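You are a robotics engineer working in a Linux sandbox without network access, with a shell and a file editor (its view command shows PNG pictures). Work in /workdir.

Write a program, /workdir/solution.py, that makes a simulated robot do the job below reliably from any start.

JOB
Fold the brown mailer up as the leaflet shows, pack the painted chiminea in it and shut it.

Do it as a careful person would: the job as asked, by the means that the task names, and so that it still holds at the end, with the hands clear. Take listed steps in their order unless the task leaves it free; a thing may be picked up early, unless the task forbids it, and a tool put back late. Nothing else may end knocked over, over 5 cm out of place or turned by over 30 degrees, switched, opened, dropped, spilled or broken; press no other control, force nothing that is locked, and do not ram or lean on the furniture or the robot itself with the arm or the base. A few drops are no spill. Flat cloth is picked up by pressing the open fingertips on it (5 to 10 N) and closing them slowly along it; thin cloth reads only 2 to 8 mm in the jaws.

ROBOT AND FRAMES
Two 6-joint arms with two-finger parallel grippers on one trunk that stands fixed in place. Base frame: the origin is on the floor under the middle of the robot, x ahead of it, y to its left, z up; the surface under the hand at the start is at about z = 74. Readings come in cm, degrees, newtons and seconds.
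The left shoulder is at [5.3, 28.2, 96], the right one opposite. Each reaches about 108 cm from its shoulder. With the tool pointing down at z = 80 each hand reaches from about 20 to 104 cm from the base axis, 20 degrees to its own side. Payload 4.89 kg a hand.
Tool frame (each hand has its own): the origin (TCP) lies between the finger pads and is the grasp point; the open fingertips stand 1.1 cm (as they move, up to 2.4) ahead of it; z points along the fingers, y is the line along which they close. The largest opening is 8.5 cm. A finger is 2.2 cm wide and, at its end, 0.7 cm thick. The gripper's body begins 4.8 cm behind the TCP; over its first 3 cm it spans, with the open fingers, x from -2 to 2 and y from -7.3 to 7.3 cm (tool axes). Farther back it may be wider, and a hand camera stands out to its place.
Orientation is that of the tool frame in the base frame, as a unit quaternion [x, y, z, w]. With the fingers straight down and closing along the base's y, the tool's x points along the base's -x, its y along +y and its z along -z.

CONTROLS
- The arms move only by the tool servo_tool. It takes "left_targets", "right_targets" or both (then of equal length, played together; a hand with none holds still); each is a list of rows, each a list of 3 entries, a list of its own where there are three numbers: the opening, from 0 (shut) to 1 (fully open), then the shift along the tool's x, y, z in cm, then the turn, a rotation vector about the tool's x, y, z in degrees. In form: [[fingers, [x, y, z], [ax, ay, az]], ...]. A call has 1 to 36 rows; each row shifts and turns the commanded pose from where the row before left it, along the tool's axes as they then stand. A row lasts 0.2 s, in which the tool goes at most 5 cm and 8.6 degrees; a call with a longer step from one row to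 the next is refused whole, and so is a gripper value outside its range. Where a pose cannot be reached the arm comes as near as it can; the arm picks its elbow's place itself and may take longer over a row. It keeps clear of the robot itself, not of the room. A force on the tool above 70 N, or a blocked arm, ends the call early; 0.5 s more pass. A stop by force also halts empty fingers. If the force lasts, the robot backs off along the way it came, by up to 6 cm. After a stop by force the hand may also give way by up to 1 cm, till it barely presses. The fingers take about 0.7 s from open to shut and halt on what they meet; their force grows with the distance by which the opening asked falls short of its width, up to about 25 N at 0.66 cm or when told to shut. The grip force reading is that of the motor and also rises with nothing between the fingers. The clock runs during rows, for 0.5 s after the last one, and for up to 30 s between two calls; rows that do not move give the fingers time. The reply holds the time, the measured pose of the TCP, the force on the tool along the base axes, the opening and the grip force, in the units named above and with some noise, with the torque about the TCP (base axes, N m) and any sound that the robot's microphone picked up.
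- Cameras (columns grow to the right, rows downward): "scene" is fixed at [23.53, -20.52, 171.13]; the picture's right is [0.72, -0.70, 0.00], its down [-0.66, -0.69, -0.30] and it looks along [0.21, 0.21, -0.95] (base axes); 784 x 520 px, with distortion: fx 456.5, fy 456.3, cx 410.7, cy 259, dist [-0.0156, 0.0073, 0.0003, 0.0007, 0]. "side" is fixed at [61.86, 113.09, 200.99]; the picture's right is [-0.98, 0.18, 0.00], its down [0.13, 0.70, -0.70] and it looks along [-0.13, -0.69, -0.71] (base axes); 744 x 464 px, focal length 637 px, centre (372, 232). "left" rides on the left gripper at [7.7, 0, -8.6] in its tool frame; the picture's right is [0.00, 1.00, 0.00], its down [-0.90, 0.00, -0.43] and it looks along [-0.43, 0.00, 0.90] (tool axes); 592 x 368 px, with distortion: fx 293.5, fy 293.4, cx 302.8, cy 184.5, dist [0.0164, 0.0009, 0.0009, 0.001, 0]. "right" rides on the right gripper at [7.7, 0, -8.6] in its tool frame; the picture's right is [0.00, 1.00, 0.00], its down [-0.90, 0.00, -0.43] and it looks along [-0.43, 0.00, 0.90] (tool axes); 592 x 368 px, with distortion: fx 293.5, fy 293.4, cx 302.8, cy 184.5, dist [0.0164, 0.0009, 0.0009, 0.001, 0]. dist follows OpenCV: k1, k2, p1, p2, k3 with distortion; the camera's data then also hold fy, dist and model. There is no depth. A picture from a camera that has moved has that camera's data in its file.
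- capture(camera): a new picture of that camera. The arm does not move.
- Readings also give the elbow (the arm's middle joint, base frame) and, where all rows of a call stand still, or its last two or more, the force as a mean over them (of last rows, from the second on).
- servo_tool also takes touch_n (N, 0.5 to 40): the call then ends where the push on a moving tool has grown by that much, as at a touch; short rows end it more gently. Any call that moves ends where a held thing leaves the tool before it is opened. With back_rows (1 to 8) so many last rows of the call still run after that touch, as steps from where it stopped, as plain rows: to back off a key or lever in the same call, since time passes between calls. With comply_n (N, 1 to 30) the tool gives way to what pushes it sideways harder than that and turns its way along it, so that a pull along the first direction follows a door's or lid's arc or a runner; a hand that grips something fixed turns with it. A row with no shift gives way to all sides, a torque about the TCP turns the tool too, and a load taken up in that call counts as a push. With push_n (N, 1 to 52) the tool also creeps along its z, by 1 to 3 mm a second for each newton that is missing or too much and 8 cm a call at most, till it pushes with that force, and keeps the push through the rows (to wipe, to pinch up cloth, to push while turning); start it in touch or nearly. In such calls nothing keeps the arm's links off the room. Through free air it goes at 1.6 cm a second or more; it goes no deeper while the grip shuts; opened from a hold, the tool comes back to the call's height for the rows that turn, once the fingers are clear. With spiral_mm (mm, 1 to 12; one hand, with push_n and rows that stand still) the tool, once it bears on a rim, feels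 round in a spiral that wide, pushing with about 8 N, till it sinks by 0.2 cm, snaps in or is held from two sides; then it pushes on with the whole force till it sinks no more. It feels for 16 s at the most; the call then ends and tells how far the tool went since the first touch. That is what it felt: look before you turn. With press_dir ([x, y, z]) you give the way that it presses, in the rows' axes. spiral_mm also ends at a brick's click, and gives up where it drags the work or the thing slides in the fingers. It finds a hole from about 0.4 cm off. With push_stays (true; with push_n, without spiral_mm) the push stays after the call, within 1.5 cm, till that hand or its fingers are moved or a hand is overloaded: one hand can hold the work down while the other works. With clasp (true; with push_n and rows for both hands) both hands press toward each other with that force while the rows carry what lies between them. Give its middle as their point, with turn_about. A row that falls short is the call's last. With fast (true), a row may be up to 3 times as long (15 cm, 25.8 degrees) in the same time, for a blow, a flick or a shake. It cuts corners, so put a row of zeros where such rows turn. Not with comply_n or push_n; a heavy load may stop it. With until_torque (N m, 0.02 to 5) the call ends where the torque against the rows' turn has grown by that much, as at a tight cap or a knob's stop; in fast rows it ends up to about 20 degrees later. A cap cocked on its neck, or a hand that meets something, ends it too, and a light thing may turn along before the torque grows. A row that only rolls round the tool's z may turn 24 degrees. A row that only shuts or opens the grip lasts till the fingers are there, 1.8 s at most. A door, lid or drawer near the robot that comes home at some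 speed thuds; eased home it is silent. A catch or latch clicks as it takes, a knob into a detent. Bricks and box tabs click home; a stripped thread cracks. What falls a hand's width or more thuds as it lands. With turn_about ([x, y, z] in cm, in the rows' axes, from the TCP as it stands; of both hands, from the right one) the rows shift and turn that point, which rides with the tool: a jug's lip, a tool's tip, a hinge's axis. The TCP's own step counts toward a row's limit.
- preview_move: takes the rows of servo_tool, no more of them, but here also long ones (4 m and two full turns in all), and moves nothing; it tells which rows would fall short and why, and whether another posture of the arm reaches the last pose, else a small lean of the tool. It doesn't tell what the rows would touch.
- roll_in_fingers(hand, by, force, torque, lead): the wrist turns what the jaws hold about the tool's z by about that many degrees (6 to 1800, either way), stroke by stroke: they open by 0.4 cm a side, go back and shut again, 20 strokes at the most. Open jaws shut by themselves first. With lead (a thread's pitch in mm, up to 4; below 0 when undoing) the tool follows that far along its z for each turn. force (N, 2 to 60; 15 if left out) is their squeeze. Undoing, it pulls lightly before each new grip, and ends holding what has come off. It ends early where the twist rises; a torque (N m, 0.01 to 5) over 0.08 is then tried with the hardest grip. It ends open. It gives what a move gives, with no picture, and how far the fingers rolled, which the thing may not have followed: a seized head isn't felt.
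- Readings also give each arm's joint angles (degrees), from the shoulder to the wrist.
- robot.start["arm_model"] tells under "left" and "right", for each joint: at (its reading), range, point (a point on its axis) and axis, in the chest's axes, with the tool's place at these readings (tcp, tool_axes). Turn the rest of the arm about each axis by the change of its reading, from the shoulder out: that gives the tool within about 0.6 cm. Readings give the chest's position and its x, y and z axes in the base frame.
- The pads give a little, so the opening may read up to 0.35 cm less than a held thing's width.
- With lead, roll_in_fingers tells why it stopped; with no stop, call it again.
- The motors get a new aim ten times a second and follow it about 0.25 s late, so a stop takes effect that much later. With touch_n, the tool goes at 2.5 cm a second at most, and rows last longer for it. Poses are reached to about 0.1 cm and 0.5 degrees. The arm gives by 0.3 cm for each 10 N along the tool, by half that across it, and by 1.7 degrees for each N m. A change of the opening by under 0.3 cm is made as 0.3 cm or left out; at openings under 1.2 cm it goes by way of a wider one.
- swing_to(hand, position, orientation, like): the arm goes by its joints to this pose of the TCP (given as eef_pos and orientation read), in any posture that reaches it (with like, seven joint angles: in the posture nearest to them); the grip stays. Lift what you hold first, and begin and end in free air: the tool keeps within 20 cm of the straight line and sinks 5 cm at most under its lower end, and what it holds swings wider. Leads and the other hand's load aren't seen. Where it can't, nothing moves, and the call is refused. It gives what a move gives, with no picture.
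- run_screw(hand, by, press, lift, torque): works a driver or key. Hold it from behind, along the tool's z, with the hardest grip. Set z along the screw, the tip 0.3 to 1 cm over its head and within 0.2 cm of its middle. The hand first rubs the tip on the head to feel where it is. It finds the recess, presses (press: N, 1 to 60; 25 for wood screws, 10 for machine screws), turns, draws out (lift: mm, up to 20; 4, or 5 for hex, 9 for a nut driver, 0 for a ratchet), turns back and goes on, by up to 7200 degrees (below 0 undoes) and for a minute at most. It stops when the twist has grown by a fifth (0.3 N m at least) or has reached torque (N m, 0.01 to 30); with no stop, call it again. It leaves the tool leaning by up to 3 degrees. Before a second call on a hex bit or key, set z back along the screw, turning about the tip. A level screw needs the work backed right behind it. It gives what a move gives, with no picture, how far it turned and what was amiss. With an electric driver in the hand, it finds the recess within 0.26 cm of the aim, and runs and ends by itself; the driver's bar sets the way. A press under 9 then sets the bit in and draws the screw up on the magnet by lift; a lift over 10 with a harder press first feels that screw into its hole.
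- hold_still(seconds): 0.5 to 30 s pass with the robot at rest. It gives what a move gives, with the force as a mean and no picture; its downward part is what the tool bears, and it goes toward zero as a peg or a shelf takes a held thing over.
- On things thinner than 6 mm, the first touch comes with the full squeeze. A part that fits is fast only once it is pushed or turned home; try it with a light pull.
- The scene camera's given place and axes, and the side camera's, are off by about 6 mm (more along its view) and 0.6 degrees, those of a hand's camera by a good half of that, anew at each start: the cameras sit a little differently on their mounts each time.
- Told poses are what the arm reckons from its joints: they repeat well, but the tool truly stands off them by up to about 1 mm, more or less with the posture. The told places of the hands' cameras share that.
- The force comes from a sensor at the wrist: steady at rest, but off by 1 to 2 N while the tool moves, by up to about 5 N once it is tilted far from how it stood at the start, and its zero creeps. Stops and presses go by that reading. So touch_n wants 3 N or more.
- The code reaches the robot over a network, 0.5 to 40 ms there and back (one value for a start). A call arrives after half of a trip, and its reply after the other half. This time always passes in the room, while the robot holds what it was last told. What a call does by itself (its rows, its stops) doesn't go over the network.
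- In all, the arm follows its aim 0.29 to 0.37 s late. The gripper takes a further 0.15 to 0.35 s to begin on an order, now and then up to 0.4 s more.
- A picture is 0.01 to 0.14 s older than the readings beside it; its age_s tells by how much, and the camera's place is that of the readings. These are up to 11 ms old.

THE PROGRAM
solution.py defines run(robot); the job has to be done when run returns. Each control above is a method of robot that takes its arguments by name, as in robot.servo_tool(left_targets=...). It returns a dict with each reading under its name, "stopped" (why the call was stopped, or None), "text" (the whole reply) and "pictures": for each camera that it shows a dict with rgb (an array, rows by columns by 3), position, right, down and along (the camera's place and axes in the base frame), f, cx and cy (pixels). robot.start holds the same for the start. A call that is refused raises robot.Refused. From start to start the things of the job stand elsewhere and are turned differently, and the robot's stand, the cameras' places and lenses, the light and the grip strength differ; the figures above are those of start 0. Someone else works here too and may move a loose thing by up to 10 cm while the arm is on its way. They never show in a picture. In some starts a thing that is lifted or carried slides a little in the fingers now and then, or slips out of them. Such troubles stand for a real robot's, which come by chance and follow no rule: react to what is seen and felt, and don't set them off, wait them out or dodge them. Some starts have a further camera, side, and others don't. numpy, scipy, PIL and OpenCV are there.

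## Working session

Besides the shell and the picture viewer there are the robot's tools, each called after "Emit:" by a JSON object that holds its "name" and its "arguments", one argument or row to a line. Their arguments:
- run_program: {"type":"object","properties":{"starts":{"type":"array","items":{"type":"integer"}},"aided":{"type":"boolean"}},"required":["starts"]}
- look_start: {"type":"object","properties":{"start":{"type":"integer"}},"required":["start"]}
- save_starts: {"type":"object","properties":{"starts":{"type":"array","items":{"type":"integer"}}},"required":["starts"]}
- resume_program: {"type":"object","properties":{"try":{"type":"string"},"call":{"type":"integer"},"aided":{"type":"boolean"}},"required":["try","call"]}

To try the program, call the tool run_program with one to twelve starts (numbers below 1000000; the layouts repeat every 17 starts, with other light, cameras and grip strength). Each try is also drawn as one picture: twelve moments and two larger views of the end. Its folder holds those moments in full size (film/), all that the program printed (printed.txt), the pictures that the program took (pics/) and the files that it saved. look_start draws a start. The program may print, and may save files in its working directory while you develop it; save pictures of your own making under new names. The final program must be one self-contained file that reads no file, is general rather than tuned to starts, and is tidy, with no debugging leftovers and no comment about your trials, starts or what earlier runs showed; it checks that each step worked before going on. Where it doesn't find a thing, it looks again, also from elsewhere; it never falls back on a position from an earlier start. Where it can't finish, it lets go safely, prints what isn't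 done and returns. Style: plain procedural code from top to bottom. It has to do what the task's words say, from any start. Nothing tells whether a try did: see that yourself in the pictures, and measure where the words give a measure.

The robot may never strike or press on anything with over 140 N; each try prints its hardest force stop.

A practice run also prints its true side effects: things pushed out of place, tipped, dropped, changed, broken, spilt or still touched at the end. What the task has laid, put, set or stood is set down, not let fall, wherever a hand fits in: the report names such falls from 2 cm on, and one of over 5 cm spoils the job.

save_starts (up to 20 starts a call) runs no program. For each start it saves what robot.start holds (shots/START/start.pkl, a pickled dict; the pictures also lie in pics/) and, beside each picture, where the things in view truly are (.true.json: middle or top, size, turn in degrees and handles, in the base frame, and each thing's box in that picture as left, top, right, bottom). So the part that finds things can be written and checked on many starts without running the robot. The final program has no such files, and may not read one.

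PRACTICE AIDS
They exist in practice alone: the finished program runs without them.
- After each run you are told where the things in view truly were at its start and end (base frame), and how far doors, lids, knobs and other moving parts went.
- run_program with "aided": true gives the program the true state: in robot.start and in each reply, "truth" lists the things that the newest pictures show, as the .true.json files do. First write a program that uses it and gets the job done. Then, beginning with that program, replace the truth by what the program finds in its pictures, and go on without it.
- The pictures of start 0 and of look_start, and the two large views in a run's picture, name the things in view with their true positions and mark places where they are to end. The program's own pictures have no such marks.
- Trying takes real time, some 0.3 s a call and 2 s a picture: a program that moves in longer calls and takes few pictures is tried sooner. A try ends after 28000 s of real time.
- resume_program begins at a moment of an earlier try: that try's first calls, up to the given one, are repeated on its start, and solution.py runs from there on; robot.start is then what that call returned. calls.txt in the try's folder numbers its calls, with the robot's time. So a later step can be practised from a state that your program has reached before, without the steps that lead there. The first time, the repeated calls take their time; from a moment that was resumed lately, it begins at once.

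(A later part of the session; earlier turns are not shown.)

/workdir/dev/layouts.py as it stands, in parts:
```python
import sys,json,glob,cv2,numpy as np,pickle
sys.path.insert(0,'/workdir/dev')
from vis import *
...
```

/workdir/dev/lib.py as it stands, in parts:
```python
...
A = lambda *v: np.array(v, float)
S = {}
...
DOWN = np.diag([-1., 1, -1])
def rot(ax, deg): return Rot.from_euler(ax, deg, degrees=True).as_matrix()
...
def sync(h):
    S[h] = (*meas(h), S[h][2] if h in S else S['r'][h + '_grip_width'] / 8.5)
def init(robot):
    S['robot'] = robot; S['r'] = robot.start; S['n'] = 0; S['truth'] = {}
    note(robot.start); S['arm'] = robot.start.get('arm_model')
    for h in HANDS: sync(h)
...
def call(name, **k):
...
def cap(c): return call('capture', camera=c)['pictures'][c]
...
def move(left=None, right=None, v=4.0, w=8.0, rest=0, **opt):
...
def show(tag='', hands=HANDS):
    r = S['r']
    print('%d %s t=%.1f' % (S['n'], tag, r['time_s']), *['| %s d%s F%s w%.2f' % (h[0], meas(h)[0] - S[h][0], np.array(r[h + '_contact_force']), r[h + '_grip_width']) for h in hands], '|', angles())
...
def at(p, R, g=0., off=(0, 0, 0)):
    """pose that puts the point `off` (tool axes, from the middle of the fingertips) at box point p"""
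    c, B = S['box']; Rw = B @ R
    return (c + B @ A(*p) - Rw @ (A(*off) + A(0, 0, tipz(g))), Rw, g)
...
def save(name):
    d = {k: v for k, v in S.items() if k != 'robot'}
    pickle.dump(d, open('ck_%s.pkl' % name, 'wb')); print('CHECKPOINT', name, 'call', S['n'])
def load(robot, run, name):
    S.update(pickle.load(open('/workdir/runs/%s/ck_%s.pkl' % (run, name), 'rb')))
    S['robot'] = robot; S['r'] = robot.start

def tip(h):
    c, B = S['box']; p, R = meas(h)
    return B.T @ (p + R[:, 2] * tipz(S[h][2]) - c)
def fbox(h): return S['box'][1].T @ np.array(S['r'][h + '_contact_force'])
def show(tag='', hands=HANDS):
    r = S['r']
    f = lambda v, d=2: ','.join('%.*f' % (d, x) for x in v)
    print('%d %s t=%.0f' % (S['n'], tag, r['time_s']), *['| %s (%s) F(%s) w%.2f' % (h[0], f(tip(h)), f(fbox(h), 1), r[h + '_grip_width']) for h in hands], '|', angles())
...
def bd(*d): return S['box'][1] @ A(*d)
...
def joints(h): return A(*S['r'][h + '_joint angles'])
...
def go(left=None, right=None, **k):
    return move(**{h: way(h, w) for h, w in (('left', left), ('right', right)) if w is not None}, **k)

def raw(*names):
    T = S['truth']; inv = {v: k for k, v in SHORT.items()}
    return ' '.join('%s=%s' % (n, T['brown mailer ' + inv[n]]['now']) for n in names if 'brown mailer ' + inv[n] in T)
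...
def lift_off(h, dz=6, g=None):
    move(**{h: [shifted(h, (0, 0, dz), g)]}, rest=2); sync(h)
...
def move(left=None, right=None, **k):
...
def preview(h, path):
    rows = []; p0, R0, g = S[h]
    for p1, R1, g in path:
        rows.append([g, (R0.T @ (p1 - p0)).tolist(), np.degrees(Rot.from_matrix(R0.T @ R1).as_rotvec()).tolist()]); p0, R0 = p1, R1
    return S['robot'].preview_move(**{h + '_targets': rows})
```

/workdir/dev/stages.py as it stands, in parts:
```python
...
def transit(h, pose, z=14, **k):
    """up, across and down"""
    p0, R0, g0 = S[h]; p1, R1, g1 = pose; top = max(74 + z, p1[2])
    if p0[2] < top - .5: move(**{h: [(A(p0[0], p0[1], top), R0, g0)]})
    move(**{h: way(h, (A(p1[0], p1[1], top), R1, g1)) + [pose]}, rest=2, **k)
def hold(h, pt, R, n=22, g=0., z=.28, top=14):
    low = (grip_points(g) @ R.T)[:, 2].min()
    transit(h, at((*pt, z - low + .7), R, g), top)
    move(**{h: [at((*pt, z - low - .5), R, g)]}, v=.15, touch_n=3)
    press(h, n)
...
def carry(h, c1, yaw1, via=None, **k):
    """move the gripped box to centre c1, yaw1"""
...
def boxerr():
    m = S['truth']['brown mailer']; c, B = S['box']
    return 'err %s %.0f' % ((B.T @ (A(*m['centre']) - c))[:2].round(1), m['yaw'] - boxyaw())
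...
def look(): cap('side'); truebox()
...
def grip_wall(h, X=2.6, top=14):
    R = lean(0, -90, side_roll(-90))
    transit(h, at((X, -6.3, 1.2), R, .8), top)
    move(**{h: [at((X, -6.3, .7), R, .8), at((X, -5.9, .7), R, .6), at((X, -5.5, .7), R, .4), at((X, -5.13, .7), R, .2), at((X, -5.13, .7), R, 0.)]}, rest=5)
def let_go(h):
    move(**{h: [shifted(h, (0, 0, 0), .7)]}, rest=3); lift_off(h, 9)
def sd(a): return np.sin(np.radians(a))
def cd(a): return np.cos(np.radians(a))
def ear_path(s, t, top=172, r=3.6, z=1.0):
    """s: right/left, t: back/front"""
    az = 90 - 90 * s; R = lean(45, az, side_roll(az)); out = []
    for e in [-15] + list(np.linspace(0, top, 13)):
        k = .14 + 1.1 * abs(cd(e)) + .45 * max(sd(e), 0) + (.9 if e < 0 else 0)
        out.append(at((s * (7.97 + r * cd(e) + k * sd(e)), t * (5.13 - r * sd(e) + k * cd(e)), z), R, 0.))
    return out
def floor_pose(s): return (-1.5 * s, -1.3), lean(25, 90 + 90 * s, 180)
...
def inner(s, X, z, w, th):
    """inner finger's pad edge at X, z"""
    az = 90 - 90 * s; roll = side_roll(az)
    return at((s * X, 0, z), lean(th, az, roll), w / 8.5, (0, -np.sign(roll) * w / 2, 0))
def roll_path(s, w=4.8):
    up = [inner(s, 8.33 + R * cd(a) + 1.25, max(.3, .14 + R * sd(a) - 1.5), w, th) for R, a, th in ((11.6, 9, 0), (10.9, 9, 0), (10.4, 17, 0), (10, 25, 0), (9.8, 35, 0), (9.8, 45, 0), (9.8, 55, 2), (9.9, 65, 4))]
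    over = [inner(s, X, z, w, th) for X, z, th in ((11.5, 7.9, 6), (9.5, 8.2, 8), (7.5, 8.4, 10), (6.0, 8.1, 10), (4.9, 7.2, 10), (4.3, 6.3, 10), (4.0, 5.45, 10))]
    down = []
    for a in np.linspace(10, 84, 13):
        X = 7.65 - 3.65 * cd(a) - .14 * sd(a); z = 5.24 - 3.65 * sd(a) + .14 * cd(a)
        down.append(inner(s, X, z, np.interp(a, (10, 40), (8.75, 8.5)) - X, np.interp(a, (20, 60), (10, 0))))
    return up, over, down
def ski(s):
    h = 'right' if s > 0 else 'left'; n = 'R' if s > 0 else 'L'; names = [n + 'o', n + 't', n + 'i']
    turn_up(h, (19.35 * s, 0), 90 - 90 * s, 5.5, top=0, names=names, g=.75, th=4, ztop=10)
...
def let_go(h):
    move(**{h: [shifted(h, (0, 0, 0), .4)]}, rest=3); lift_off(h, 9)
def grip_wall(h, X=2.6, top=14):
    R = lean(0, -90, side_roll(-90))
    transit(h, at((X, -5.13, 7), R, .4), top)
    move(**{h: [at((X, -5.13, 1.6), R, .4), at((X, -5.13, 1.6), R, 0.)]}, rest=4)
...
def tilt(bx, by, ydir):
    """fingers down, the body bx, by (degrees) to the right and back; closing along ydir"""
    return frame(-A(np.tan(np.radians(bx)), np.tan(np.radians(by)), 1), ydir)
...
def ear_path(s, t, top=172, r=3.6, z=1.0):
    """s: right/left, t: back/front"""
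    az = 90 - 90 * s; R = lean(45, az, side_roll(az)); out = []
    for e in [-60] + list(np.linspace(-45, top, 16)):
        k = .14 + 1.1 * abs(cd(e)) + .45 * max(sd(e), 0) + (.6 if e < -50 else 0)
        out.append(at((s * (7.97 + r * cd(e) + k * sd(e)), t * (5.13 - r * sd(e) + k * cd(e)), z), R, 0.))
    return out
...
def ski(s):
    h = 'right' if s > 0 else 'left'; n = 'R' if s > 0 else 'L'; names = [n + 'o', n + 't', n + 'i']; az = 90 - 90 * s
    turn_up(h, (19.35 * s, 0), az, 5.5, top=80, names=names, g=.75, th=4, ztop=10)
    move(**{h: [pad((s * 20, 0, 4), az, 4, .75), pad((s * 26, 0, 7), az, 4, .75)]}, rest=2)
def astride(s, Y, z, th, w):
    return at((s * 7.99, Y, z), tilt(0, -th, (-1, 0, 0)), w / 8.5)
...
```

Emit:
{"name": "run_program", "arguments": {
  "starts": [16],
  "aided": true
}}

```text
start 16: the program ran to its end; ended at 4 s after 126 calls; force stops 0; side effects: none; picture: runs/056_start16/film.png
truly, at the start (base frame, cm): brown mailer middle [30.9, 16.0, 74.1], turned -79.0 degrees; painted chiminea middle [38.6, -10.2, 75.3], turned -70.0 degrees; brown mailer inside top [31.3, 16.1, 74.3], turned -79.0 degrees; mailer leaflet middle [70.3, 26.6, 87.3], turned -94.0 degrees; brown mailer right lid wing middle [47.6, 10.0, 74.1], turned to 0.0 degrees (shut 90.0, open 0.0); brown mailer right back ear middle [40.2, 7.4, 74.1], turned to 0.0 degrees (shut 90.0, open 0.0); brown mailer right inner wall middle [33.9, -0.3, 74.1], turned to 0.0 degrees (shut 90.0, open 0.0); brown mailer right wall top middle [33.4, 2.5, 74.1], turned to -0.0 degrees (shut 90.0, open 0.0); brown mailer left lid wing middle [44.3, 27.7, 74.1], turned to 0.0 degrees (shut 90.0, open 0.0); brown mailer right outer wall middle [32.9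, 5.3, 74.1], turned to -0.0 degrees (shut 90.0, open 0.0); brown mailer tuck flap middle [52.9, 20.2, 74.1], turned to -0.0 degrees (shut 90.0, open 0.0); brown mailer lid middle [45.9, 18.8, 74.1], turned to -0.0 degrees (shut 90.0, open 0.0); brown mailer left back ear middle [36.4, 27.5, 74.1], turned to 0.0 degrees (shut 90.0, open 0.0); brown mailer back wall middle [38.5, 17.5, 74.1], turned to -0.0 degrees (shut 90.0, open 0.0); brown mailer right front ear middle [25.3, 4.6, 74.1], turned to -0.0 degrees (shut 90.0, open 0.0); brown mailer left inner wall middle [27.8, 32.3, 74.1], turned to -0.0 degrees (shut 90.0, open 0.0)
truly, at the end (base frame, cm): brown mailer middle [30.9, 16.0, 74.1], turned -79.0 degrees; painted chiminea middle [38.6, -10.2, 75.3], turned -70.0 degrees; brown mailer inside top [31.3, 16.1, 74.3], turned -79.0 degrees; mailer leaflet middle [70.3, 26.6, 87.3], turned -94.0 degrees; brown mailer right lid wing middle [47.6, 10.0, 74.1], turned to 0.0 degrees (shut 90.0, open 0.0); brown mailer right back ear middle [40.2, 7.4, 74.1], turned to 0.0 degrees (shut 90.0, open 0.0); brown mailer right inner wall middle [33.9, -0.3, 74.1], turned to 0.0 degrees (shut 90.0, open 0.0); brown mailer right wall top middle [33.4, 2.5, 74.1], turned to -0.0 degrees (shut 90.0, open 0.0); brown mailer left lid wing middle [44.3, 27.7, 74.1], turned to 0.0 degrees (shut 90.0, open 0.0); brown mailer right outer wall middle [32.9, 5.3, 74.1], turned to -0.0 degrees (shut 90.0, open 0.0); brown mailer tuck flap middle [52.9, 20.2, 74.1], turned to -0.0 degrees (shut 90.0, open 0.0); brown mailer lid middle [45.9, 18.8, 74.1], turned to -0.0 degrees (shut 90.0, open 0.0); brown mailer left back ear middle [36.4, 27.5, 74.1], turned to 0.0 degrees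 (shut 90.0, open 0.0); brown mailer back wall middle [38.5, 17.5, 74.1], turned to -0.0 degrees (shut 90.0, open 0.0); brown mailer right front ear middle [25.3, 4.6, 74.1], turned to -0.0 degrees (shut 90.0, open 0.0); brown mailer left inner wall middle [27.8, 32.3, 74.1], turned to -0.0 degrees (shut 90.0, open 0.0)
truly, parts that move: brown mailer right lid wing turns from 90 (shut) to 0 (open) degrees: 0 at the start, 0 to 0 on the way, 0 at the end; brown mailer right back ear turns from 90 (shut) to 0 (open) degrees: 0 at the start, 0 to 0 on the way, 0 at the end; brown mailer right inner wall turns from 90 (shut) to 0 (open) degrees: 0 at the start, 0 to 0 on the way, 0 at the end; brown mailer right wall top turns from 90 (shut) to 0 (open) degrees: -0 at the start, -0 to -0 on the way, -0 at the end; brown mailer left lid wing turns from 90 (shut) to 0 (open) degrees: 0 at the start, 0 to 0 on the way, 0 at the end; brown mailer right outer wall turns from 90 (shut) to 0 (open) degrees: -0 at the start, -0 to -0 on the way, -0 at the end; brown mailer tuck flap turns from 90 (shut) to 0 (open) degrees: -0 at the start, -0 to -0 on the way, -0 at the end; brown mailer lid turns from 90 (shut) to 0 (open) degrees: -0 at the start, -0 to -0 on the way, -0 at the end
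left hand would fall short: row 2, 3 (row 2: the arm would meet the robot's body; short by 1.0 cm and 2.0 degrees; no clear posture reaches the last pose from here; it does with the tool turned by [-15.0, 0.0, 0.0] degrees about the base axes)
43 12  | l ear:1.0 palm55:0.5 | r palm55:0.2
46 12  | l palm55:0.2 | r
43 6  | l ear:2.5 ear2:0.9 palm55:0.4 | r palm55:0.3
45 6  | l palm55:0.3 | r
46 8  | l | r
43 2  | l ear:2.1 ear2:0.5 palm55:0.4 | r ear:1.1 palm55:0.4
45 2  | l palm55:0.2 | r palm55:0.2
40 4  | l ear:5.1 ear2:3.1 palm:0.2 palm55:0.5 | r ear:3.5 ear2:1.1 palm55:0.4
38 4  | l ear:6.7 ear2:4.4 palm:0.2 palm55:0.5 | r ear:5.3 ear2:2.7 palm55:0.4
```

```bash
cd /workdir; cat > solution.py <<'E'
import sys,re; sys.path.insert(0,'/workdir/dev')
from stages import *
def run(robot):
    load(robot,'055_start16','h')
    h='left';s=-1
    def rep(t): print(t,tip(h),fbox(h),joints(h))
    for th in (50,55):
        print(preview(h,[astride(s,3,2,th,0),astride(s,3,1,th,0),astride(s,3,0,th,0)])['text'][:400])
    S['box']=(A(43,12,80),rot('z',-90)); move(left=[astride(s,3,6,50,0)]); S['box']=(A(43,17,74),rot('z',-90))
    S['box']=(A(46,30,74),rot('z',-90))
    move(left=[astride(s,3,12,50,0),astride(s,3,3,50,0)],rest=2); rep('a')
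    for z in np.arange(2,0,-.3):
        r=move(left=[astride(s,3,z,50,0)],rest=2); rep('%.1f'%z)
        if fbox(h)[2]>20: break
    cap('side')
E
```

```text
(no output)
```

Emit:
{"name": "resume_program", "arguments": {
  "try": "055_start16",
  "call": 214,
  "aided": true
}}

```text
start 16: the program ran to its end; ended at 433 s after 12 calls; force stops 0; side effects: order box is still touched; picture: runs/057_start16/film.png
truly, at the start (base frame, cm): brown mailer middle [30.9, 16.0, 74.1], turned -79.0 degrees; painted chiminea middle [38.6, -10.2, 75.3], turned -70.0 degrees; brown mailer inside top [31.3, 16.1, 74.3], turned -79.0 degrees; mailer leaflet middle [70.3, 26.6, 87.3], turned -94.0 degrees; brown mailer right lid wing middle [47.6, 10.0, 74.1], turned to 0.0 degrees (shut 90.0, open 0.0); brown mailer right back ear middle [40.2, 7.4, 74.1], turned to 0.0 degrees (shut 90.0, open 0.0); brown mailer right inner wall middle [33.9, -0.3, 74.1], turned to 0.0 degrees (shut 90.0, open 0.0); brown mailer right wall top middle [33.4, 2.5, 74.1], turned to -0.0 degrees (shut 90.0, open 0.0); brown mailer left lid wing middle [44.3, 27.7, 74.1], turned to 0.0 degrees (shut 90.0, open 0.0); brown mailer right outer wall middle [32.9, 5.3, 74.1], turned to -0.0 degrees (shut 90.0, open 0.0); brown mailer tuck flap middle [52.9, 20.2, 74.1], turned to -0.0 degrees (shut 90.0, open 0.0); brown mailer lid middle [45.9, 18.8, 74.1], turned to -0.0 degrees (shut 90.0, open 0.0); brown mailer left back ear middle [36.4, 27.5, 74.1], turned to 0.0 degrees (shut 90.0, open 0.0); brown mailer back wall middle [38.5, 17.5, 74.1], turned to -0.0 degrees (shut 90.0, open 0.0); brown mailer right front ear middle [25.3, 4.6, 74.1], turned to -0.0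 degrees (shut 90.0, open 0.0); brown mailer left inner wall middle [27.8, 32.3, 74.1], turned to -0.0 degrees (shut 90.0, open 0.0)
truly, at the end (base frame, cm): brown mailer middle [43.6, 9.1, 74.1], turned -99.0 degrees; brown mailer inside top [44.0, 9.0, 74.3], turned -99.0 degrees; brown mailer front wall middle [38.3, 10.0, 76.7], turned to 84.0 degrees (shut 90.0, open 0.0); brown mailer back wall middle [48.9, 8.3, 76.7], turned to 86.4 degrees (shut 90.0, open 0.0); brown mailer right front ear middle [39.3, 1.9, 76.8], turned to 95.6 degrees (shut 90.0, open 0.0); brown mailer right back ear middle [45.5, 0.9, 76.7], turned to 94.1 degrees (shut 90.0, open 0.0); brown mailer left front ear middle [38.1, 19.5, 76.4], turned to -50.5 degrees (shut 90.0, open 0.0); brown mailer left outer wall middle [45.4, 19.9, 74.2], turned to 0.8 degrees (shut 90.0, open 0.0); brown mailer right outer wall middle [41.9, -1.7, 74.2], turned to 0.6 degrees (shut 90.0, open 0.0); brown mailer lid middle [51.2, 7.9, 83.7], turned to -21.9 degrees (shut 90.0, open 0.0); brown mailer left back ear middle [51.9, 17.5, 76.5], turned to -44.1 degrees (shut 90.0, open 0.0); brown mailer left wall top middle [45.8, 22.7, 74.2], turned to -0.0 degrees (shut 90.0, open 0.0); brown mailer right wall top middle [41.5, -4.5, 74.2], turned to 0.7 degrees (shut 90.0, open 0.0); brown mailer left lid wing middle [52.6, 16.8, 83.8], turned to 0.2 degrees (shut 90.0, open 0.0); brown mailer right lid wing middle [49.8, -1.0, 83.8], turned to -1.0 degrees (shut 90.0, open 0.0); brown mailer left inner wall middle [46.3, 25.5, 74.3], turned to -0.0 degrees (shut 90.0, open 0.0)
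truly, parts that move: brown mailer right lid wing turns from 90 (shut) to 0 (open) degrees: 0 at the start, -1.2 to 0 on the way, -1 at the end; brown mailer right back ear turns from 90 (shut) to 0 (open) degrees: 0 at the start, 0 to 94.6 on the way, 94.1 at the end; brown mailer right inner wall turns from 90 (shut) to 0 (open) degrees: 0 at the start, 0 to 0 on the way, -0 at the end; brown mailer right wall top turns from 90 (shut) to 0 (open) degrees: -0 at the start, -0 to 1.2 on the way, 0.7 at the end; brown mailer left lid wing turns from 90 (shut) to 0 (open) degrees: 0 at the start, 0 to 0.3 on the way, 0.2 at the end; brown mailer right outer wall turns from 90 (shut) to 0 (open) degrees: -0 at the start, -0 to 0.8 on the way, 0.6 at the end; brown mailer tuck flap turns from 90 (shut) to 0 (open) degrees: -0 at the start, -0 to 5.2 on the way, 4.9 at the end; brown mailer lid turns from 90 (shut) to 0 (open) degrees: -0 at the start, -21.9 to -0 on the way, -21.9 at the end
every row is in reach
left hand would fall short: row 2, 3 (row 2: the arm would meet the robot's body; short by 1.0 cm and 0.0 degrees; no clear posture reaches the last pose from here; it does with the tool turned by [-6.0, 11.0, -9.0] degrees about the base axes)
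   #216 left hand out of reach, approached as far as the arm can: row 3 (row 3: the arm would meet the robot's body; short by 1.4 cm and 0.0 degrees)
a [ 0.58  1.58 14.06] [-0.8  0.5 -1. ] [ -2.5  16.4   0.  160.2 226.2  88.   -1.7]
   #217 left hand out of reach, approached as far as the arm can: row 1 (row 1: the arm would meet the robot's body; short by 3.7 cm and 0.0 degrees)
2.0 [ 0.57  1.59 14.08] [-1.1  0.4 -0.3] [ -2.4  16.3   0.  160.2 226.1  88.2  -1.6]
   #218 left hand out of reach, approached as far as the arm can: row 1 (row 1: the arm would meet the robot's body; short by 3.8 cm and 0.0 degrees)
1.7 [ 0.57  1.59 14.08] [-1.   0.3 -0.3] [ -2.4  16.3   0.  160.2 226.1  88.2  -1.6]
   #219 left hand out of reach, approached as far as the arm can: row 1 (row 1: the arm would meet the robot's body; short by 3.8 cm and 0.0 degrees)
1.4 [ 0.57  1.59 14.08] [-1.   0.7 -0.4] [ -2.4  16.3   0.  160.2 226.1  88.2  -1.6]
   #220 left hand out of reach, approached as far as the arm can: row 1 (row 1: the arm would meet the robot's body; short by 3.9 cm and 0.0 degrees)
1.1 [ 0.57  1.59 14.08] [-1.1  0.3 -0.3] [ -2.4  16.3   0.  160.2 226.1  88.2  -1.6]
   #221 left hand out of reach, approached as far as the arm can: row 1 (row 1: the arm would meet the robot's body; short by 4.0 cm and 0.0 degrees)
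0.8 [ 0.57  1.59 14.08] [-0.9  0.6 -0.3] [ -2.4  16.3   0.  160.2 226.1  88.2  -1.6]
   #222 left hand out of reach, approached as far as the arm can: row 1 (row 1: the arm would meet the robot's body; short by 3.2 cm and 0.0 degrees)
0.5 [ 0.57  1.59 14.08] [-1.3  0.2 -0.7] [ -2.4  16.3   0.  160.2 226.1  88.2  -1.6]
   #223 left hand out of reach, approached as far as the arm can: row 1 (row 1: the arm would meet the robot's body; short by 3.3 cm and 0.0 degrees)
0.2 [ 0.57  1.59 14.08] [-0.9  0.7 -0.3] [ -2.4  16.3   0.  160.2 226.1  88.2  -1.6]
```

```bash
cd /workdir; cat > solution.py <<'E'
import sys,re; sys.path.insert(0,'/workdir/dev')
from stages import *
def run(robot):
    init(robot)
    for xw,yw in ((43,12),(46,12),(43,6),(45,6),(46,8),(47,6),(50,6),(45,2)):
        S['box']=(A(xw,yw,74),rot('z',-90)); out=''
        for s,h in ((-1,'left'),(1,'right')):
            home=(A(48,-s*20,95),DOWN,0.); out+=' | '+h[0]
            for th in (50,54):
                zs=np.arange(6,-9,-.5)
                t=preview(h,[home,astride(s,3,12,th,1)]+[astride(s,3,z,th,1) for z in zs])['text']
                m=re.search(r'short: row ([0-9]+)',t)
                out+=' %d:%s'%(th,zs[max(0,int(m.group(1))-3)] if m else 'ok')
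        print(xw,yw,out)
    print(t[:500])
E
```

```text
(no output)
```

Emit:
{"name": "run_program", "arguments": {
  "starts": [16],
  "aided": true
}}

```text
start 16: the program ran to its end; ended at 1 s after 32 calls; force stops 0; side effects: none; picture: runs/058_start16/film.png
truly, at the start (base frame, cm): brown mailer middle [30.9, 16.0, 74.1], turned -79.0 degrees; painted chiminea middle [38.6, -10.2, 75.3], turned -70.0 degrees; brown mailer inside top [31.3, 16.1, 74.3], turned -79.0 degrees; mailer leaflet middle [70.3, 26.6, 87.3], turned -94.0 degrees; brown mailer right lid wing middle [47.6, 10.0, 74.1], turned to 0.0 degrees (shut 90.0, open 0.0); brown mailer right back ear middle [40.2, 7.4, 74.1], turned to 0.0 degrees (shut 90.0, open 0.0); brown mailer right inner wall middle [33.9, -0.3, 74.1], turned to 0.0 degrees (shut 90.0, open 0.0); brown mailer right wall top middle [33.4, 2.5, 74.1], turned to -0.0 degrees (shut 90.0, open 0.0); brown mailer left lid wing middle [44.3, 27.7, 74.1], turned to 0.0 degrees (shut 90.0, open 0.0); brown mailer right outer wall middle [32.9, 5.3, 74.1], turned to -0.0 degrees (shut 90.0, open 0.0); brown mailer tuck flap middle [52.9, 20.2, 74.1], turned to -0.0 degrees (shut 90.0, open 0.0); brown mailer lid middle [45.9, 18.8, 74.1], turned to -0.0 degrees (shut 90.0, open 0.0); brown mailer left back ear middle [36.4, 27.5, 74.1], turned to 0.0 degrees (shut 90.0, open 0.0); brown mailer back wall middle [38.5, 17.5, 74.1], turned to -0.0 degrees (shut 90.0, open 0.0); brown mailer right front ear middle [25.3, 4.6, 74.1], turned to -0.0 degrees (shut 90.0, open 0.0); brown mailer left inner wall middle [27.8, 32.3, 74.1], turned to -0.0 degrees (shut 90.0, open 0.0)
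truly, at the end (base frame, cm): brown mailer middle [30.9, 16.0, 74.1], turned -79.0 degrees; painted chiminea middle [38.6, -10.2, 75.3], turned -70.0 degrees; brown mailer inside top [31.3, 16.1, 74.3], turned -79.0 degrees; mailer leaflet middle [70.3, 26.6, 87.3], turned -94.0 degrees; brown mailer right lid wing middle [47.6, 10.0, 74.1], turned to 0.0 degrees (shut 90.0, open 0.0); brown mailer right back ear middle [40.2, 7.4, 74.1], turned to 0.0 degrees (shut 90.0, open 0.0); brown mailer right inner wall middle [33.9, -0.3, 74.1], turned to 0.0 degrees (shut 90.0, open 0.0); brown mailer right wall top middle [33.4, 2.5, 74.1], turned to -0.0 degrees (shut 90.0, open 0.0); brown mailer left lid wing middle [44.3, 27.7, 74.1], turned to 0.0 degrees (shut 90.0, open 0.0); brown mailer right outer wall middle [32.9, 5.3, 74.1], turned to -0.0 degrees (shut 90.0, open 0.0); brown mailer tuck flap middle [52.9, 20.2, 74.1], turned to -0.0 degrees (shut 90.0, open 0.0); brown mailer lid middle [45.9, 18.8, 74.1], turned to -0.0 degrees (shut 90.0, open 0.0); brown mailer left back ear middle [36.4, 27.5, 74.1], turned to 0.0 degrees (shut 90.0, open 0.0); brown mailer back wall middle [38.5, 17.5, 74.1], turned to -0.0 degrees (shut 90.0, open 0.0); brown mailer right front ear middle [25.3, 4.6, 74.1], turned to -0.0 degrees (shut 90.0, open 0.0); brown mailer left inner wall middle [27.8, 32.3, 74.1], turned to -0.0 degrees (shut 90.0, open 0.0)
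truly, parts that move: brown mailer right lid wing turns from 90 (shut) to 0 (open) degrees: 0 at the start, 0 to 0 on the way, 0 at the end; brown mailer right back ear turns from 90 (shut) to 0 (open) degrees: 0 at the start, 0 to 0 on the way, 0 at the end; brown mailer right inner wall turns from 90 (shut) to 0 (open) degrees: 0 at the start, 0 to 0 on the way, 0 at the end; brown mailer right wall top turns from 90 (shut) to 0 (open) degrees: -0 at the start, -0 to -0 on the way, -0 at the end; brown mailer left lid wing turns from 90 (shut) to 0 (open) degrees: 0 at the start, 0 to 0 on the way, 0 at the end; brown mailer right outer wall turns from 90 (shut) to 0 (open) degrees: -0 at the start, -0 to -0 on the way, -0 at the end; brown mailer tuck flap turns from 90 (shut) to 0 (open) degrees: -0 at the start, -0 to -0 on the way, -0 at the end; brown mailer lid turns from 90 (shut) to 0 (open) degrees: -0 at the start, -0 to -0 on the way, -0 at the end
43 12  | l 50:1.0 54:3.0 | r 50:-1.5 54:1.0
46 12  | l 50:ok 54:0.5 | r 50:ok 54:ok
43 6  | l 50:0.5 54:3.0 | r 50:-0.5 54:2.0
45 6  | l 50:-1.5 54:1.5 | r 50:ok 54:0.0
46 8  | l 50:ok 54:0.0 | r 50:ok 54:ok
47 6  | l 50:ok 54:ok | r 50:ok 54:ok
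50 6  | l 50:ok 54:ok | r 50:ok 54:ok
45 2  | l 50:-2.0 54:1.0 | r 50:-3.5 54:0.5
right hand would fall short: row 14, 15, 16, 17, 18, 19, 20, 21, 22, 23, 24, 25, 26, 27, 28, 29, 30, 31, 32 (row 14: the arm would meet the robot's body; short by 0.6 cm and 0.0 degrees; another posture of the arm reaches the last pose)
```

```bash
cd /workdir
cat >> dev/stages.py <<'E'
def ear(s, t, top=168, secs=2):
    h = 'right' if s > 0 else 'left'
    path = ear_path(s, t, top); out = lambda p, *d: (p[0] + bd(*d), p[1], 0.)
    transit(h, out(path[0], 3 * s, 0, 3) if t > 0 else path[0], 12)
    r = move(**{h: path}, rest=2); assert not r['bad']; call('hold_still', seconds=secs)
    move(**{h: [out(path[-1], 0, -t * 1.2, 2), out(path[-1], 2 * s, -t * 2, 7.5)]}, rest=2); show('ear free', [h])
def aside(h):
    s = 1 if h == 'right' else -1; p, R, g = S[h]
    move(**{h: [(A(p[0], p[1], max(p[2], 88)) - bd(0, 1, 0), R, g)]}); sync(h)
    go(**{h: (A(42, 9 - 26 * s, 96), DOWN, g)})
def holder(h):
    hold(h, *floor_pose(1 if h == 'left' else -1), n=20)
def recarry(x, y):
    look(); grip_wall('right'); carry('right', (x, y), -90); let_go('right'); look(); print('carried', boxerr())
def side(s):
    h = 'right' if s > 0 else 'left'; n = 'R' if s > 0 else 'L'; Y = 3.4
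    def rep(t): print(S['n'], t, tip(h), fbox(h), raw(n + 'o', n + 't', n + 'i'), S['r'][h + '_grip_width'])
    mv = lambda p, **k: move(**{h: p}, **k)
    ski(s); up, over, down = roll_path(s)
    mv([inner(s, 21.5, 5, 4.8, 0), inner(s, 21, .8, 4.8, 0)], rest=2)
    mv([inner(s, 19.2, 1, 4.8, 0), inner(s, 18.2, 2.4, 4.8, 0)], v=.5); rep('pick')
    mv(up[4:] + over[:4], v=1); rep('over')
    mv(over[4:] + down, v=2); rep('down')
    mv([astride(s, 0, 1.9, 0, 1.4), astride(s, 1.5, 2.3, 25, 1.4), astride(s, Y, 2.4, 50, 1.4)], v=1, w=5)
    mv([astride(s, Y, 1.75, 50, 1.4)], v=.5, rest=2)
    mv([astride(s, Y, 1.75, 50, 0)], rest=5); rep('shut')
    for z in np.arange(.7, -1, -.3):
        r = mv([astride(s, Y, z, 50, 0)], rest=2); rep('down')
        if r['stopped'] or fbox(h)[2] > 50 or 'click' in r['text']: break
    mv([astride(s, Y, z + .3, 50, 1.3)], rest=4); rep('loose')
    mv([astride(s, Y, 2.6, 50, 1.3), astride(s, Y, 2.6, 50, 2.5)], rest=2)
    mv([astride(s, 1, 8, 30, 2.5)], rest=2); rep('free')
E
cat > solution.py <<'E'
import sys,re; sys.path.insert(0,'/workdir/dev')
from stages import *
def run(robot):
    load(robot,'045_start16','a'); show('start')
    aside('left'); recarry(40,9); aside('right')
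    holder('left'); ear(1,1); aside('left'); holder('right'); ear(-1,1); aside('left'); lift_off('right',10)
    recarry(46,9); aside('right')
    holder('left'); ear(1,-1); aside('left'); holder('right'); ear(-1,-1); save('g')
    side(-1); aside('right'); holder('left'); save('h'); side(1); aside('left'); aside('right'); look(); show('done'); save('i')
E
```

```text
(no output)
```

Emit:
{"name": "resume_program", "arguments": {
  "try": "045_start16",
  "call": 85,
  "aided": true
}}

```text
start 16: the program ran to its end; ended at 479 s after 136 calls; force stops 0; side effects: none; picture: runs/059_start16/film.png
truly, at the start (base frame, cm): brown mailer middle [30.9, 16.0, 74.1], turned -79.0 degrees; painted chiminea middle [38.6, -10.2, 75.3], turned -70.0 degrees; brown mailer inside top [31.3, 16.1, 74.3], turned -79.0 degrees; mailer leaflet middle [70.3, 26.6, 87.3], turned -94.0 degrees; brown mailer right lid wing middle [47.6, 10.0, 74.1], turned to 0.0 degrees (shut 90.0, open 0.0); brown mailer right back ear middle [40.2, 7.4, 74.1], turned to 0.0 degrees (shut 90.0, open 0.0); brown mailer right inner wall middle [33.9, -0.3, 74.1], turned to 0.0 degrees (shut 90.0, open 0.0); brown mailer right wall top middle [33.4, 2.5, 74.1], turned to -0.0 degrees (shut 90.0, open 0.0); brown mailer left lid wing middle [44.3, 27.7, 74.1], turned to 0.0 degrees (shut 90.0, open 0.0); brown mailer right outer wall middle [32.9, 5.3, 74.1], turned to -0.0 degrees (shut 90.0, open 0.0); brown mailer tuck flap middle [52.9, 20.2, 74.1], turned to -0.0 degrees (shut 90.0, open 0.0); brown mailer lid middle [45.9, 18.8, 74.1], turned to -0.0 degrees (shut 90.0, open 0.0); brown mailer left back ear middle [36.4, 27.5, 74.1], turned to 0.0 degrees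 (shut 90.0, open 0.0); brown mailer back wall middle [38.5, 17.5, 74.1], turned to -0.0 degrees (shut 90.0, open 0.0); brown mailer right front ear middle [25.3, 4.6, 74.1], turned to -0.0 degrees (shut 90.0, open 0.0); brown mailer left inner wall middle [27.8, 32.3, 74.1], turned to -0.0 degrees (shut 90.0, open 0.0)
truly, at the end (base frame, cm): brown mailer middle [46.2, 9.2, 74.1], turned -91.0 degrees; painted chiminea middle [50.0, -23.2, 75.3], turned 0.0 degrees; brown mailer inside top [46.6, 9.2, 74.3], turned -91.0 degrees; brown mailer right inner wall middle [45.9, -7.1, 75.6], turned to 26.6 degrees (shut 90.0, open 0.0); brown mailer left lid wing middle [53.2, 18.1, 84.0], turned to 0.2 degrees (shut 90.0, open 0.0); brown mailer right lid wing middle [52.9, 0.1, 84.0], turned to -1.0 degrees (shut 90.0, open 0.0); brown mailer left wall top middle [46.4, 17.2, 79.2], turned to 92.1 degrees (shut 90.0, open 0.0); brown mailer right wall top middle [46.0, -4.6, 74.4], turned to -1.0 degrees (shut 90.0, open 0.0); brown mailer left outer wall middle [46.4, 17.6, 76.7], turned to 89.4 degrees (shut 90.0, open 0.0); brown mailer right front ear middle [43.1, 1.3, 76.6], turned to 90.5 degrees (shut 90.0, open 0.0); brown mailer left inner wall middle [46.4, 16.9, 76.8], turned to 87.1 degrees (shut 90.0, open 0.0); brown mailer right outer wall middle [46.0, -1.7, 74.3], turned to 2.8 degrees (shut 90.0, open 0.0); brown mailer left back ear middle [49.2, 17.2, 76.5], turned to 89.4 degrees (shut 90.0, open 0.0); brown mailer right back ear middle [48.9, 1.2, 76.5], turned to 89.8 degrees (shut 90.0, open 0.0); brown mailer tuck flap middle [55.4, 9.1, 90.7], turned to 5.0 degrees (shut 90.0, open 0.0); brown mailer lid middle [53.0, 9.1, 83.9], turned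 to -21.9 degrees (shut 90.0, open 0.0)
truly, parts that move: brown mailer right lid wing turns from 90 (shut) to 0 (open) degrees: 0 at the start, -1.3 to 0 on the way, -1 at the end; brown mailer right back ear turns from 90 (shut) to 0 (open) degrees: 0 at the start, -44.6 to 168.7 on the way, 89.8 at the end; brown mailer right inner wall turns from 90 (shut) to 0 (open) degrees: 0 at the start, 0 to 57.5 on the way, 26.6 at the end; brown mailer right wall top turns from 90 (shut) to 0 (open) degrees: -0 at the start, -1.1 to 14.9 on the way, -1 at the end; brown mailer left lid wing turns from 90 (shut) to 0 (open) degrees: 0 at the start, 0 to 0.3 on the way, 0.2 at the end; brown mailer right outer wall turns from 90 (shut) to 0 (open) degrees: -0 at the start, -0 to 7.8 on the way, 2.8 at the end; brown mailer tuck flap turns from 90 (shut) to 0 (open) degrees: -0 at the start, -0 to 5.3 on the way, 5 at the end; brown mailer lid turns from 90 (shut) to 0 (open) degrees: -0 at the start, -21.9 to -0 on the way, -21.9 at the end
9.1, 74.1] -90.0 t0
CHECKPOINT g call 143
   152 z0 0.01 u -0.34 N6.3 -> z3.21 N7.9 Z3.5 Lo=-0.0 Lt=14.8 Li=22.2 free Lo=0.0 Lt=-0.4 Li=5.7
   159 z0 0.01 u -0.41 N6.5 -> z3.74 N3.3 Z1.5 Lo=0.3 Lt=14.4 Li=36.7
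   160 up [4.39 0.09 3.87] [-1.8  0.   0.4] Lo=6.7 Lt=12.5 Li=59.6 err [0.  0.1] -0
163 pick [-20.72   0.08   2.51] [-3.2 -0.1  1.7] Lo=-0.0 Lt=4.7 Li=45.7 4.88
164 over [-8.38  0.1   7.74] [-0.2 -0.3  1.5] Lo=81.4 Lt=10.1 Li=56.4 4.85
165 down [-7.74  0.08  1.82] [ 1.8 -2.1  6. ] Lo=90.5 Lt=42.2 Li=126.8 1.49
   #166 stopped in row 4 (left hand): the held thing left the tool; the commanded pose is now the measured one
168 shut [-8.03  3.23  1.9 ] [-3.7 -1.1  0.4] Lo=90.5 Lt=58.1 Li=121.3 0.92
169 down [-8.04  3.23  1.82] [-3.4 -3.1 43.9] Lo=90.4 Lt=61.1 Li=118.5 0.96
170 down [-8.03  3.23  1.64] [-5.1 -1.4 42.4] Lo=90.0 Lt=75.4 Li=104.9 0.96
   #171 heard: click
171 down [-8.04  3.17  1.39] [-2.8  1.8 27.6] Lo=90.0 Lt=92.9 Li=87.7 0.99
172 loose [-8.05  3.19  1.34] [-0.4  0.8 29.7] Lo=90.0 Lt=94.2 Li=86.3 1.29
174 free [-8.03  1.    8.02] [-0.4  1.  -0.5] Lo=89.4 Lt=92.3 Li=86.9 2.48
CHECKPOINT h call 180
   190 z0 0.04 u -0.45 N6.2 -> z3.17 N9.3 Z4.3 Ro=-0.0 Rt=14.7 Ri=23.0 free Ro=0.0 Rt=-0.3 Ri=6.2
   198 z0 0.04 u -0.51 N7.0 -> z3.79 N4.6 Z1.5 Ro=1.3 Rt=14.9 Ri=35.3
   199 up [-4.38  0.    3.9 ] [ 2.4 -1.3  0.6] Ro=7.8 Rt=12.5 Ri=57.5 err [-0.1  0.2] -1
202 pick [20.73  0.03  2.49] [3.5 0.2 1.5] Ro=-0.0 Rt=5.0 Ri=44.6 4.92
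203 over [8.41 0.02 7.69] [-0.4  0.4 -0.5] Ro=2.7 Rt=-1.1 Ri=26.6 4.85
204 down [ 7.8  -0.03  1.61] [-0.8  0.8 -0.4] Ro=2.7 Rt=-1.1 Ri=26.6 1.35
207 shut [8.02 3.42 1.76] [0.2 0.6 0.7] Ro=2.7 Rt=-1.1 Ri=26.6 0.26
208 down [7.99 3.34 1.67] [ 2.  -1.2 23.3] Ro=2.7 Rt=-1.1 Ri=26.6 0.26
209 down [7.99 3.34 1.65] [ 3.2 -2.1 28.1] Ro=2.7 Rt=-1.1 Ri=26.6 0.26
210 down [7.98 3.34 1.65] [ 4.1 -1.7 36.4] Ro=2.7 Rt=-1.1 Ri=26.6 0.33
211 down [7.99 3.37 1.41] [ 4.1 -0.8 37.9] Ro=2.7 Rt=-1.1 Ri=26.6 0.33
212 down [7.97 3.36 1.35] [ 3.8  1.1 45.3] Ro=2.7 Rt=-1.1 Ri=26.6 0.33
213 down [7.95 3.35 1.28] [ 4.6  1.7 51.3] Ro=2.7 Rt=-1.1 Ri=26.6 0.33
214 loose [7.88 3.39 1.02] [ 2.1  2.6 40.3] Ro=0.7 Rt=-1.1 Ri=26.6 1.39
216 free [7.96 1.01 7.97] [-0.1  0.3 -0.7] Ro=2.8 Rt=-1.0 Ri=26.6 2.48
221 done t=479 | l (-25.68,-4.51,19.70) F(0.8,0.3,0.1) w0.00 | r (26.21,-3.80,19.63) F(-1.3,0.8,-0.6) w2.48 | F=89? B=91? lid=-22? tuck=5 LFe=89 RFe=90 LBe=89 RBe=90 Lo=89 Lt=92 Li=87 Ro=3 Rt=-1 Ri=27 Rw=-1 box [46.2, 9.2, 74.1] -91.0 t0
CHECKPOINT i call 221
```

```bash
cd /workdir; cat >> dev/stages.py <<'E'
def roll_path(s):
    up = [inner(s, 8.33 + R * cd(a) + .55 * cd(th), .14 + R * sd(a) - .55 * sd(th), w, th) for R, a, th, w in
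          ((9.4, 6, 42, 0), (8.6, 12, 42, 0), (8.3, 22, 40, 0), (8.2, 32, 35, 0), (8.2, 42, 30, 1), (8.2, 52, 25, 2), (8.2, 62, 20, 3), (8.2, 72, 15, 4), (8.2, 84, 10, 4.8))]
    over = [inner(s, X, z, 4.8, 10) for X, z in ((7.5, 8.4), (6.0, 8.1), (4.9, 7.2), (4.3, 6.3), (4.0, 5.45))]
    down = []
    for a in np.linspace(10, 79, 12):
        X = 7.65 - 3.65 * cd(a) - .14 * sd(a); z = 5.24 - 3.65 * sd(a) + .14 * cd(a)
        down.append(inner(s, X, z, np.interp(a, (10, 40), (8.75, 8.6)) - X, np.interp(a, (20, 60), (10, 0))))
    return up, over, down
def side(s, wq=.55, verbose=False):
    h = 'right' if s > 0 else 'left'; n = 'R' if s > 0 else 'L'; Y = 3.4
    def rep(t): print(S['n'], t, tip(h), fbox(h), raw(n + 'o', n + 't', n + 'i'), S['r'][h + '_grip_width'], S['r'][h + '_grasp_force'])
    mv = lambda p, **k: move(**{h: p}, **k)
    ski(s); up, over, down = roll_path(s)
    mv([inner(s, 23, 4, 0, 30), inner(s, 21.5, .7, 0, 42)], rest=2)
    if verbose:
        for p in up: mv([p], v=1, rest=1); rep('up')
    else: mv(up, v=1); rep('up')
    mv(over + down, v=2); rep('down')
    A_ = lambda Y, z, th, w: at((s * (8.55 - max(w, 1.1) / 2), Y, z), tilt(0, -th, (-1, 0, 0)), w / 8.5)
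    mv([A_(0, 1.9, 0, 1.8), A_(1.5, 2.3, 25, 1.8), A_(Y, 2.5, 50, 1.8)], v=1, w=5)
    mv([A_(Y, 1.95, 50, 1.8)], v=.5, rest=2); rep('near')
    mv([A_(Y, 1.95, 50, 1.3), A_(Y, 1.95, 50, wq)], rest=5); rep('shut')
    for z in np.arange(1.2, -1, -.3):
        r = mv([A_(Y, z, 50, wq)], rest=2); rep('down')
        if r['stopped'] or fbox(h)[2] > 50 or 'click' in r['text']: break
    mv([A_(Y, .6, 50, 1.3)], rest=4); rep('loose')
    mv([A_(Y, 2.6, 50, 1.3), astride(s, Y, 2.6, 50, 2.5)], rest=2)
    mv([astride(s, 1, 8, 30, 2.5)], rest=2); rep('free')
E
cat > solution.py <<'E'
import sys,re; sys.path.insert(0,'/workdir/dev')
from stages import *
def run(robot):
    load(robot,'059_start16','h')
    side(1,verbose=True); aside('left'); aside('right'); look(); show('done'); save('i')
E
```

```text
(no output)
```

Emit:
{"name": "resume_program", "arguments": {
  "try": "059_start16",
  "call": 180,
  "aided": true
}}

```text
start 16: the program ran to its end; ended at 482 s after 45 calls; force stops 0; side effects: none; picture: runs/060_start16/film.png
truly, at the start (base frame, cm): brown mailer middle [30.9, 16.0, 74.1], turned -79.0 degrees; painted chiminea middle [38.6, -10.2, 75.3], turned -70.0 degrees; brown mailer inside top [31.3, 16.1, 74.3], turned -79.0 degrees; mailer leaflet middle [70.3, 26.6, 87.3], turned -94.0 degrees; brown mailer right lid wing middle [47.6, 10.0, 74.1], turned to 0.0 degrees (shut 90.0, open 0.0); brown mailer right back ear middle [40.2, 7.4, 74.1], turned to 0.0 degrees (shut 90.0, open 0.0); brown mailer right inner wall middle [33.9, -0.3, 74.1], turned to 0.0 degrees (shut 90.0, open 0.0); brown mailer right wall top middle [33.4, 2.5, 74.1], turned to -0.0 degrees (shut 90.0, open 0.0); brown mailer left lid wing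 middle [44.3, 27.7, 74.1], turned to 0.0 degrees (shut 90.0, open 0.0); brown mailer right outer wall middle [32.9, 5.3, 74.1], turned to -0.0 degrees (shut 90.0, open 0.0); brown mailer tuck flap middle [52.9, 20.2, 74.1], turned to -0.0 degrees (shut 90.0, open 0.0); brown mailer lid middle [45.9, 18.8, 74.1], turned to -0.0 degrees (shut 90.0, open 0.0); brown mailer left back ear middle [36.4, 27.5, 74.1], turned to 0.0 degrees (shut 90.0, open 0.0); brown mailer back wall middle [38.5, 17.5, 74.1], turned to -0.0 degrees (shut 90.0, open 0.0); brown mailer right front ear middle [25.3, 4.6, 74.1], turned to -0.0 degrees (shut 90.0, open 0.0); brown mailer left inner wall middle [27.8, 32.3, 74.1], turned to -0.0 degrees (shut 90.0, open 0.0)
truly, at the end (base frame, cm): brown mailer middle [46.2, 9.2, 74.1], turned -91.0 degrees; painted chiminea middle [50.0, -23.2, 75.3], turned 0.0 degrees; brown mailer inside top [46.6, 9.2, 74.3], turned -91.0 degrees; brown mailer right lid wing middle [53.2, 0.0, 83.9], turned to -1.0 degrees (shut 90.0, open 0.0); brown mailer left lid wing middle [53.5, 18.1, 83.9], turned to 0.2 degrees (shut 90.0, open 0.0); brown mailer left wall top middle [46.4, 17.2, 79.2], turned to 92.1 degrees (shut 90.0, open 0.0); brown mailer right wall top middle [46.1, 1.2, 79.2], turned to 91.4 degrees (shut 90.0, open 0.0); brown mailer left outer wall middle [46.4, 17.5, 76.7], turned to 89.4 degrees (shut 90.0, open 0.0); brown mailer right outer wall middle [46.0, 0.8, 76.7], turned to 89.4 degrees (shut 90.0, open 0.0); brown mailer right front ear middle [43.1, 1.2, 76.6], turned to 89.4 degrees (shut 90.0, open 0.0); brown mailer left inner wall middle [46.4, 16.8, 76.8], turned to 87.1 degrees (shut 90.0, open 0.0); brown mailer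 right inner wall middle [46.1, 1.5, 76.8], turned to 87.7 degrees (shut 90.0, open 0.0); brown mailer left back ear middle [49.3, 17.1, 76.6], turned to 89.4 degrees (shut 90.0, open 0.0); brown mailer right back ear middle [49.0, 1.1, 76.6], turned to 89.4 degrees (shut 90.0, open 0.0); brown mailer tuck flap middle [55.9, 9.0, 90.5], turned to 5.0 degrees (shut 90.0, open 0.0); brown mailer lid middle [53.3, 9.0, 83.9], turned to -21.9 degrees (shut 90.0, open 0.0)
truly, parts that move: brown mailer right lid wing turns from 90 (shut) to 0 (open) degrees: 0 at the start, -1.3 to 0 on the way, -1 at the end; brown mailer right back ear turns from 90 (shut) to 0 (open) degrees: 0 at the start, -44.6 to 168.7 on the way, 89.4 at the end; brown mailer right inner wall turns from 90 (shut) to 0 (open) degrees: 0 at the start, 0 to 130.8 on the way, 87.7 at the end; brown mailer right wall top turns from 90 (shut) to 0 (open) degrees: -0 at the start, -0.3 to 92.8 on the way, 91.4 at the end; brown mailer left lid wing turns from 90 (shut) to 0 (open) degrees: 0 at the start, 0 to 0.3 on the way, 0.2 at the end; brown mailer right outer wall turns from 90 (shut) to 0 (open) degrees: -0 at the start, -0 to 90.6 on the way, 89.4 at the end; brown mailer tuck flap turns from 90 (shut) to 0 (open) degrees: -0 at the start, -0 to 5.3 on the way, 5 at the end; brown mailer lid turns from 90 (shut) to 0 (open) degrees: -0 at the start, -21.9 to -0 on the way, -21.9 at the end
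   190 z0 0.04 u -0.44 N6.2 -> z3.20 N9.0 Z4.0 Ro=-0.0 Rt=14.9 Ri=23.0 free Ro=0.0 Rt=-0.3 Ri=6.1
   198 z0 0.04 u -0.49 N6.9 -> z3.78 N4.1 Z1.4 Ro=1.7 Rt=14.9 Ri=34.0
   199 up [-4.32 -0.02  3.93] [ 2.2 -0.8  0.9] Ro=7.4 Rt=12.6 Ri=57.3 err [-0.1  0.2] -1
202 up [18.15 -0.04  0.77] [1.1 1.  0.6] Ro=2.2 Rt=1.8 Ri=28.3 0.0 28.8
203 up [17.27 -0.    1.57] [ 1.1  1.3 -0.2] Ro=5.1 Rt=4.0 Ri=34.3 0.0 29.4
204 up [16.52 -0.01  2.86] [ 1.3  0.6 -1.3] Ro=11.8 Rt=5.8 Ri=37.5 0.0 28.9
205 up [15.83  0.02  4.17] [ 1.3  0.4 -0.5] Ro=18.9 Rt=7.3 Ri=40.7 0.0 29.5
206 up [15.45  0.04  5.12] [ 1.8  0.9 -1. ] Ro=24.4 Rt=9.2 Ri=46.4 0.96 0.1
207 up [14.9   0.02  5.98] [1.4 1.5 0. ] Ro=33.5 Rt=9.4 Ri=46.5 1.95 0.0
208 up [14.18 -0.03  6.73] [ 0.9  0.2 -0.3] Ro=42.2 Rt=9.7 Ri=48.1 2.97 0.0
209 up [13.44 -0.01  7.32] [1.1 0.2 0.2] Ro=50.8 Rt=10.0 Ri=48.9 4.03 0.0
210 up [12.2  -0.03  7.84] [0.7 1.3 0.2] Ro=61.6 Rt=10.1 Ri=49.9 4.85 0.0
   #211 stopped in row 18 (right hand): the held thing left the tool; the commanded pose is now the measured one
211 down [ 7.67 -0.02  1.85] [-2.5  1.6  0.1] Ro=90.5 Rt=37.3 Ri=128.6 1.82 0.6
213 near [7.63 3.45 2.07] [-1.1  1.4  4.5] Ro=90.6 Rt=37.8 Ri=129.1 1.82 1.1
214 shut [8.04 3.45 1.97] [-1.4  1.3  2.4] Ro=90.6 Rt=56.1 Ri=122.7 0.96 14.1
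215 down [8.05 3.44 1.92] [ 0.7  1.8 20.1] Ro=90.5 Rt=59.8 Ri=119.7 0.92 13.7
216 down [8.01 3.44 1.9 ] [ 1.1  1.8 24.7] Ro=90.5 Rt=61.0 Ri=118.5 0.92 14.0
   #217 heard: click
217 down [8.03 3.44 1.68] [ 1.2  1.7 27.8] Ro=89.6 Rt=80.6 Ri=99.8 0.96 14.3
218 loose [7.87 3.35 1.36] [-0.2  1.6 23.5] Ro=90.1 Rt=92.8 Ri=87.7 1.29 0.1
220 free [8.03 1.05 8.02] [-0.2  0.9 -0.8] Ro=89.4 Rt=91.5 Ri=87.7 2.48 0.0
225 done t=482 | l (-25.68,-4.46,19.67) F(0.5,0.0,-0.7) w0.00 | r (26.20,-3.74,19.65) F(-0.9,0.5,-0.3) w2.48 | F=89? B=89? lid=-22? tuck=5 LFe=89 RFe=89 LBe=89 RBe=89 Lo=89 Lt=92 Li=87 Ro=89 Rt=91 Ri=88 Rw=-1 box [46.2, 9.2, 74.1] -91.0 t0
CHECKPOINT i call 225
```

```bash
cd /workdir; cat > solution.py <<'E'
import sys,re; sys.path.insert(0,'/workdir/dev')
from stages import *
def run(robot):
    load(robot,'060_start16','i')
    c=A(*S['truth']['painted chiminea']['centre'])
    for az,th,d in ((0,-25,10),(0,20,9),(90,20,9),(-90,20,9)):
        R=rot('z',az)@rot('y',-th)@DOWN
        ax=R@A(-.43,0,.9); p=c-ax*(d+11)-R@A(7.7,0,-8.6)
        go(right=(p,R,1.),rest=2); cap('right')
E
```

```text
(no output)
```

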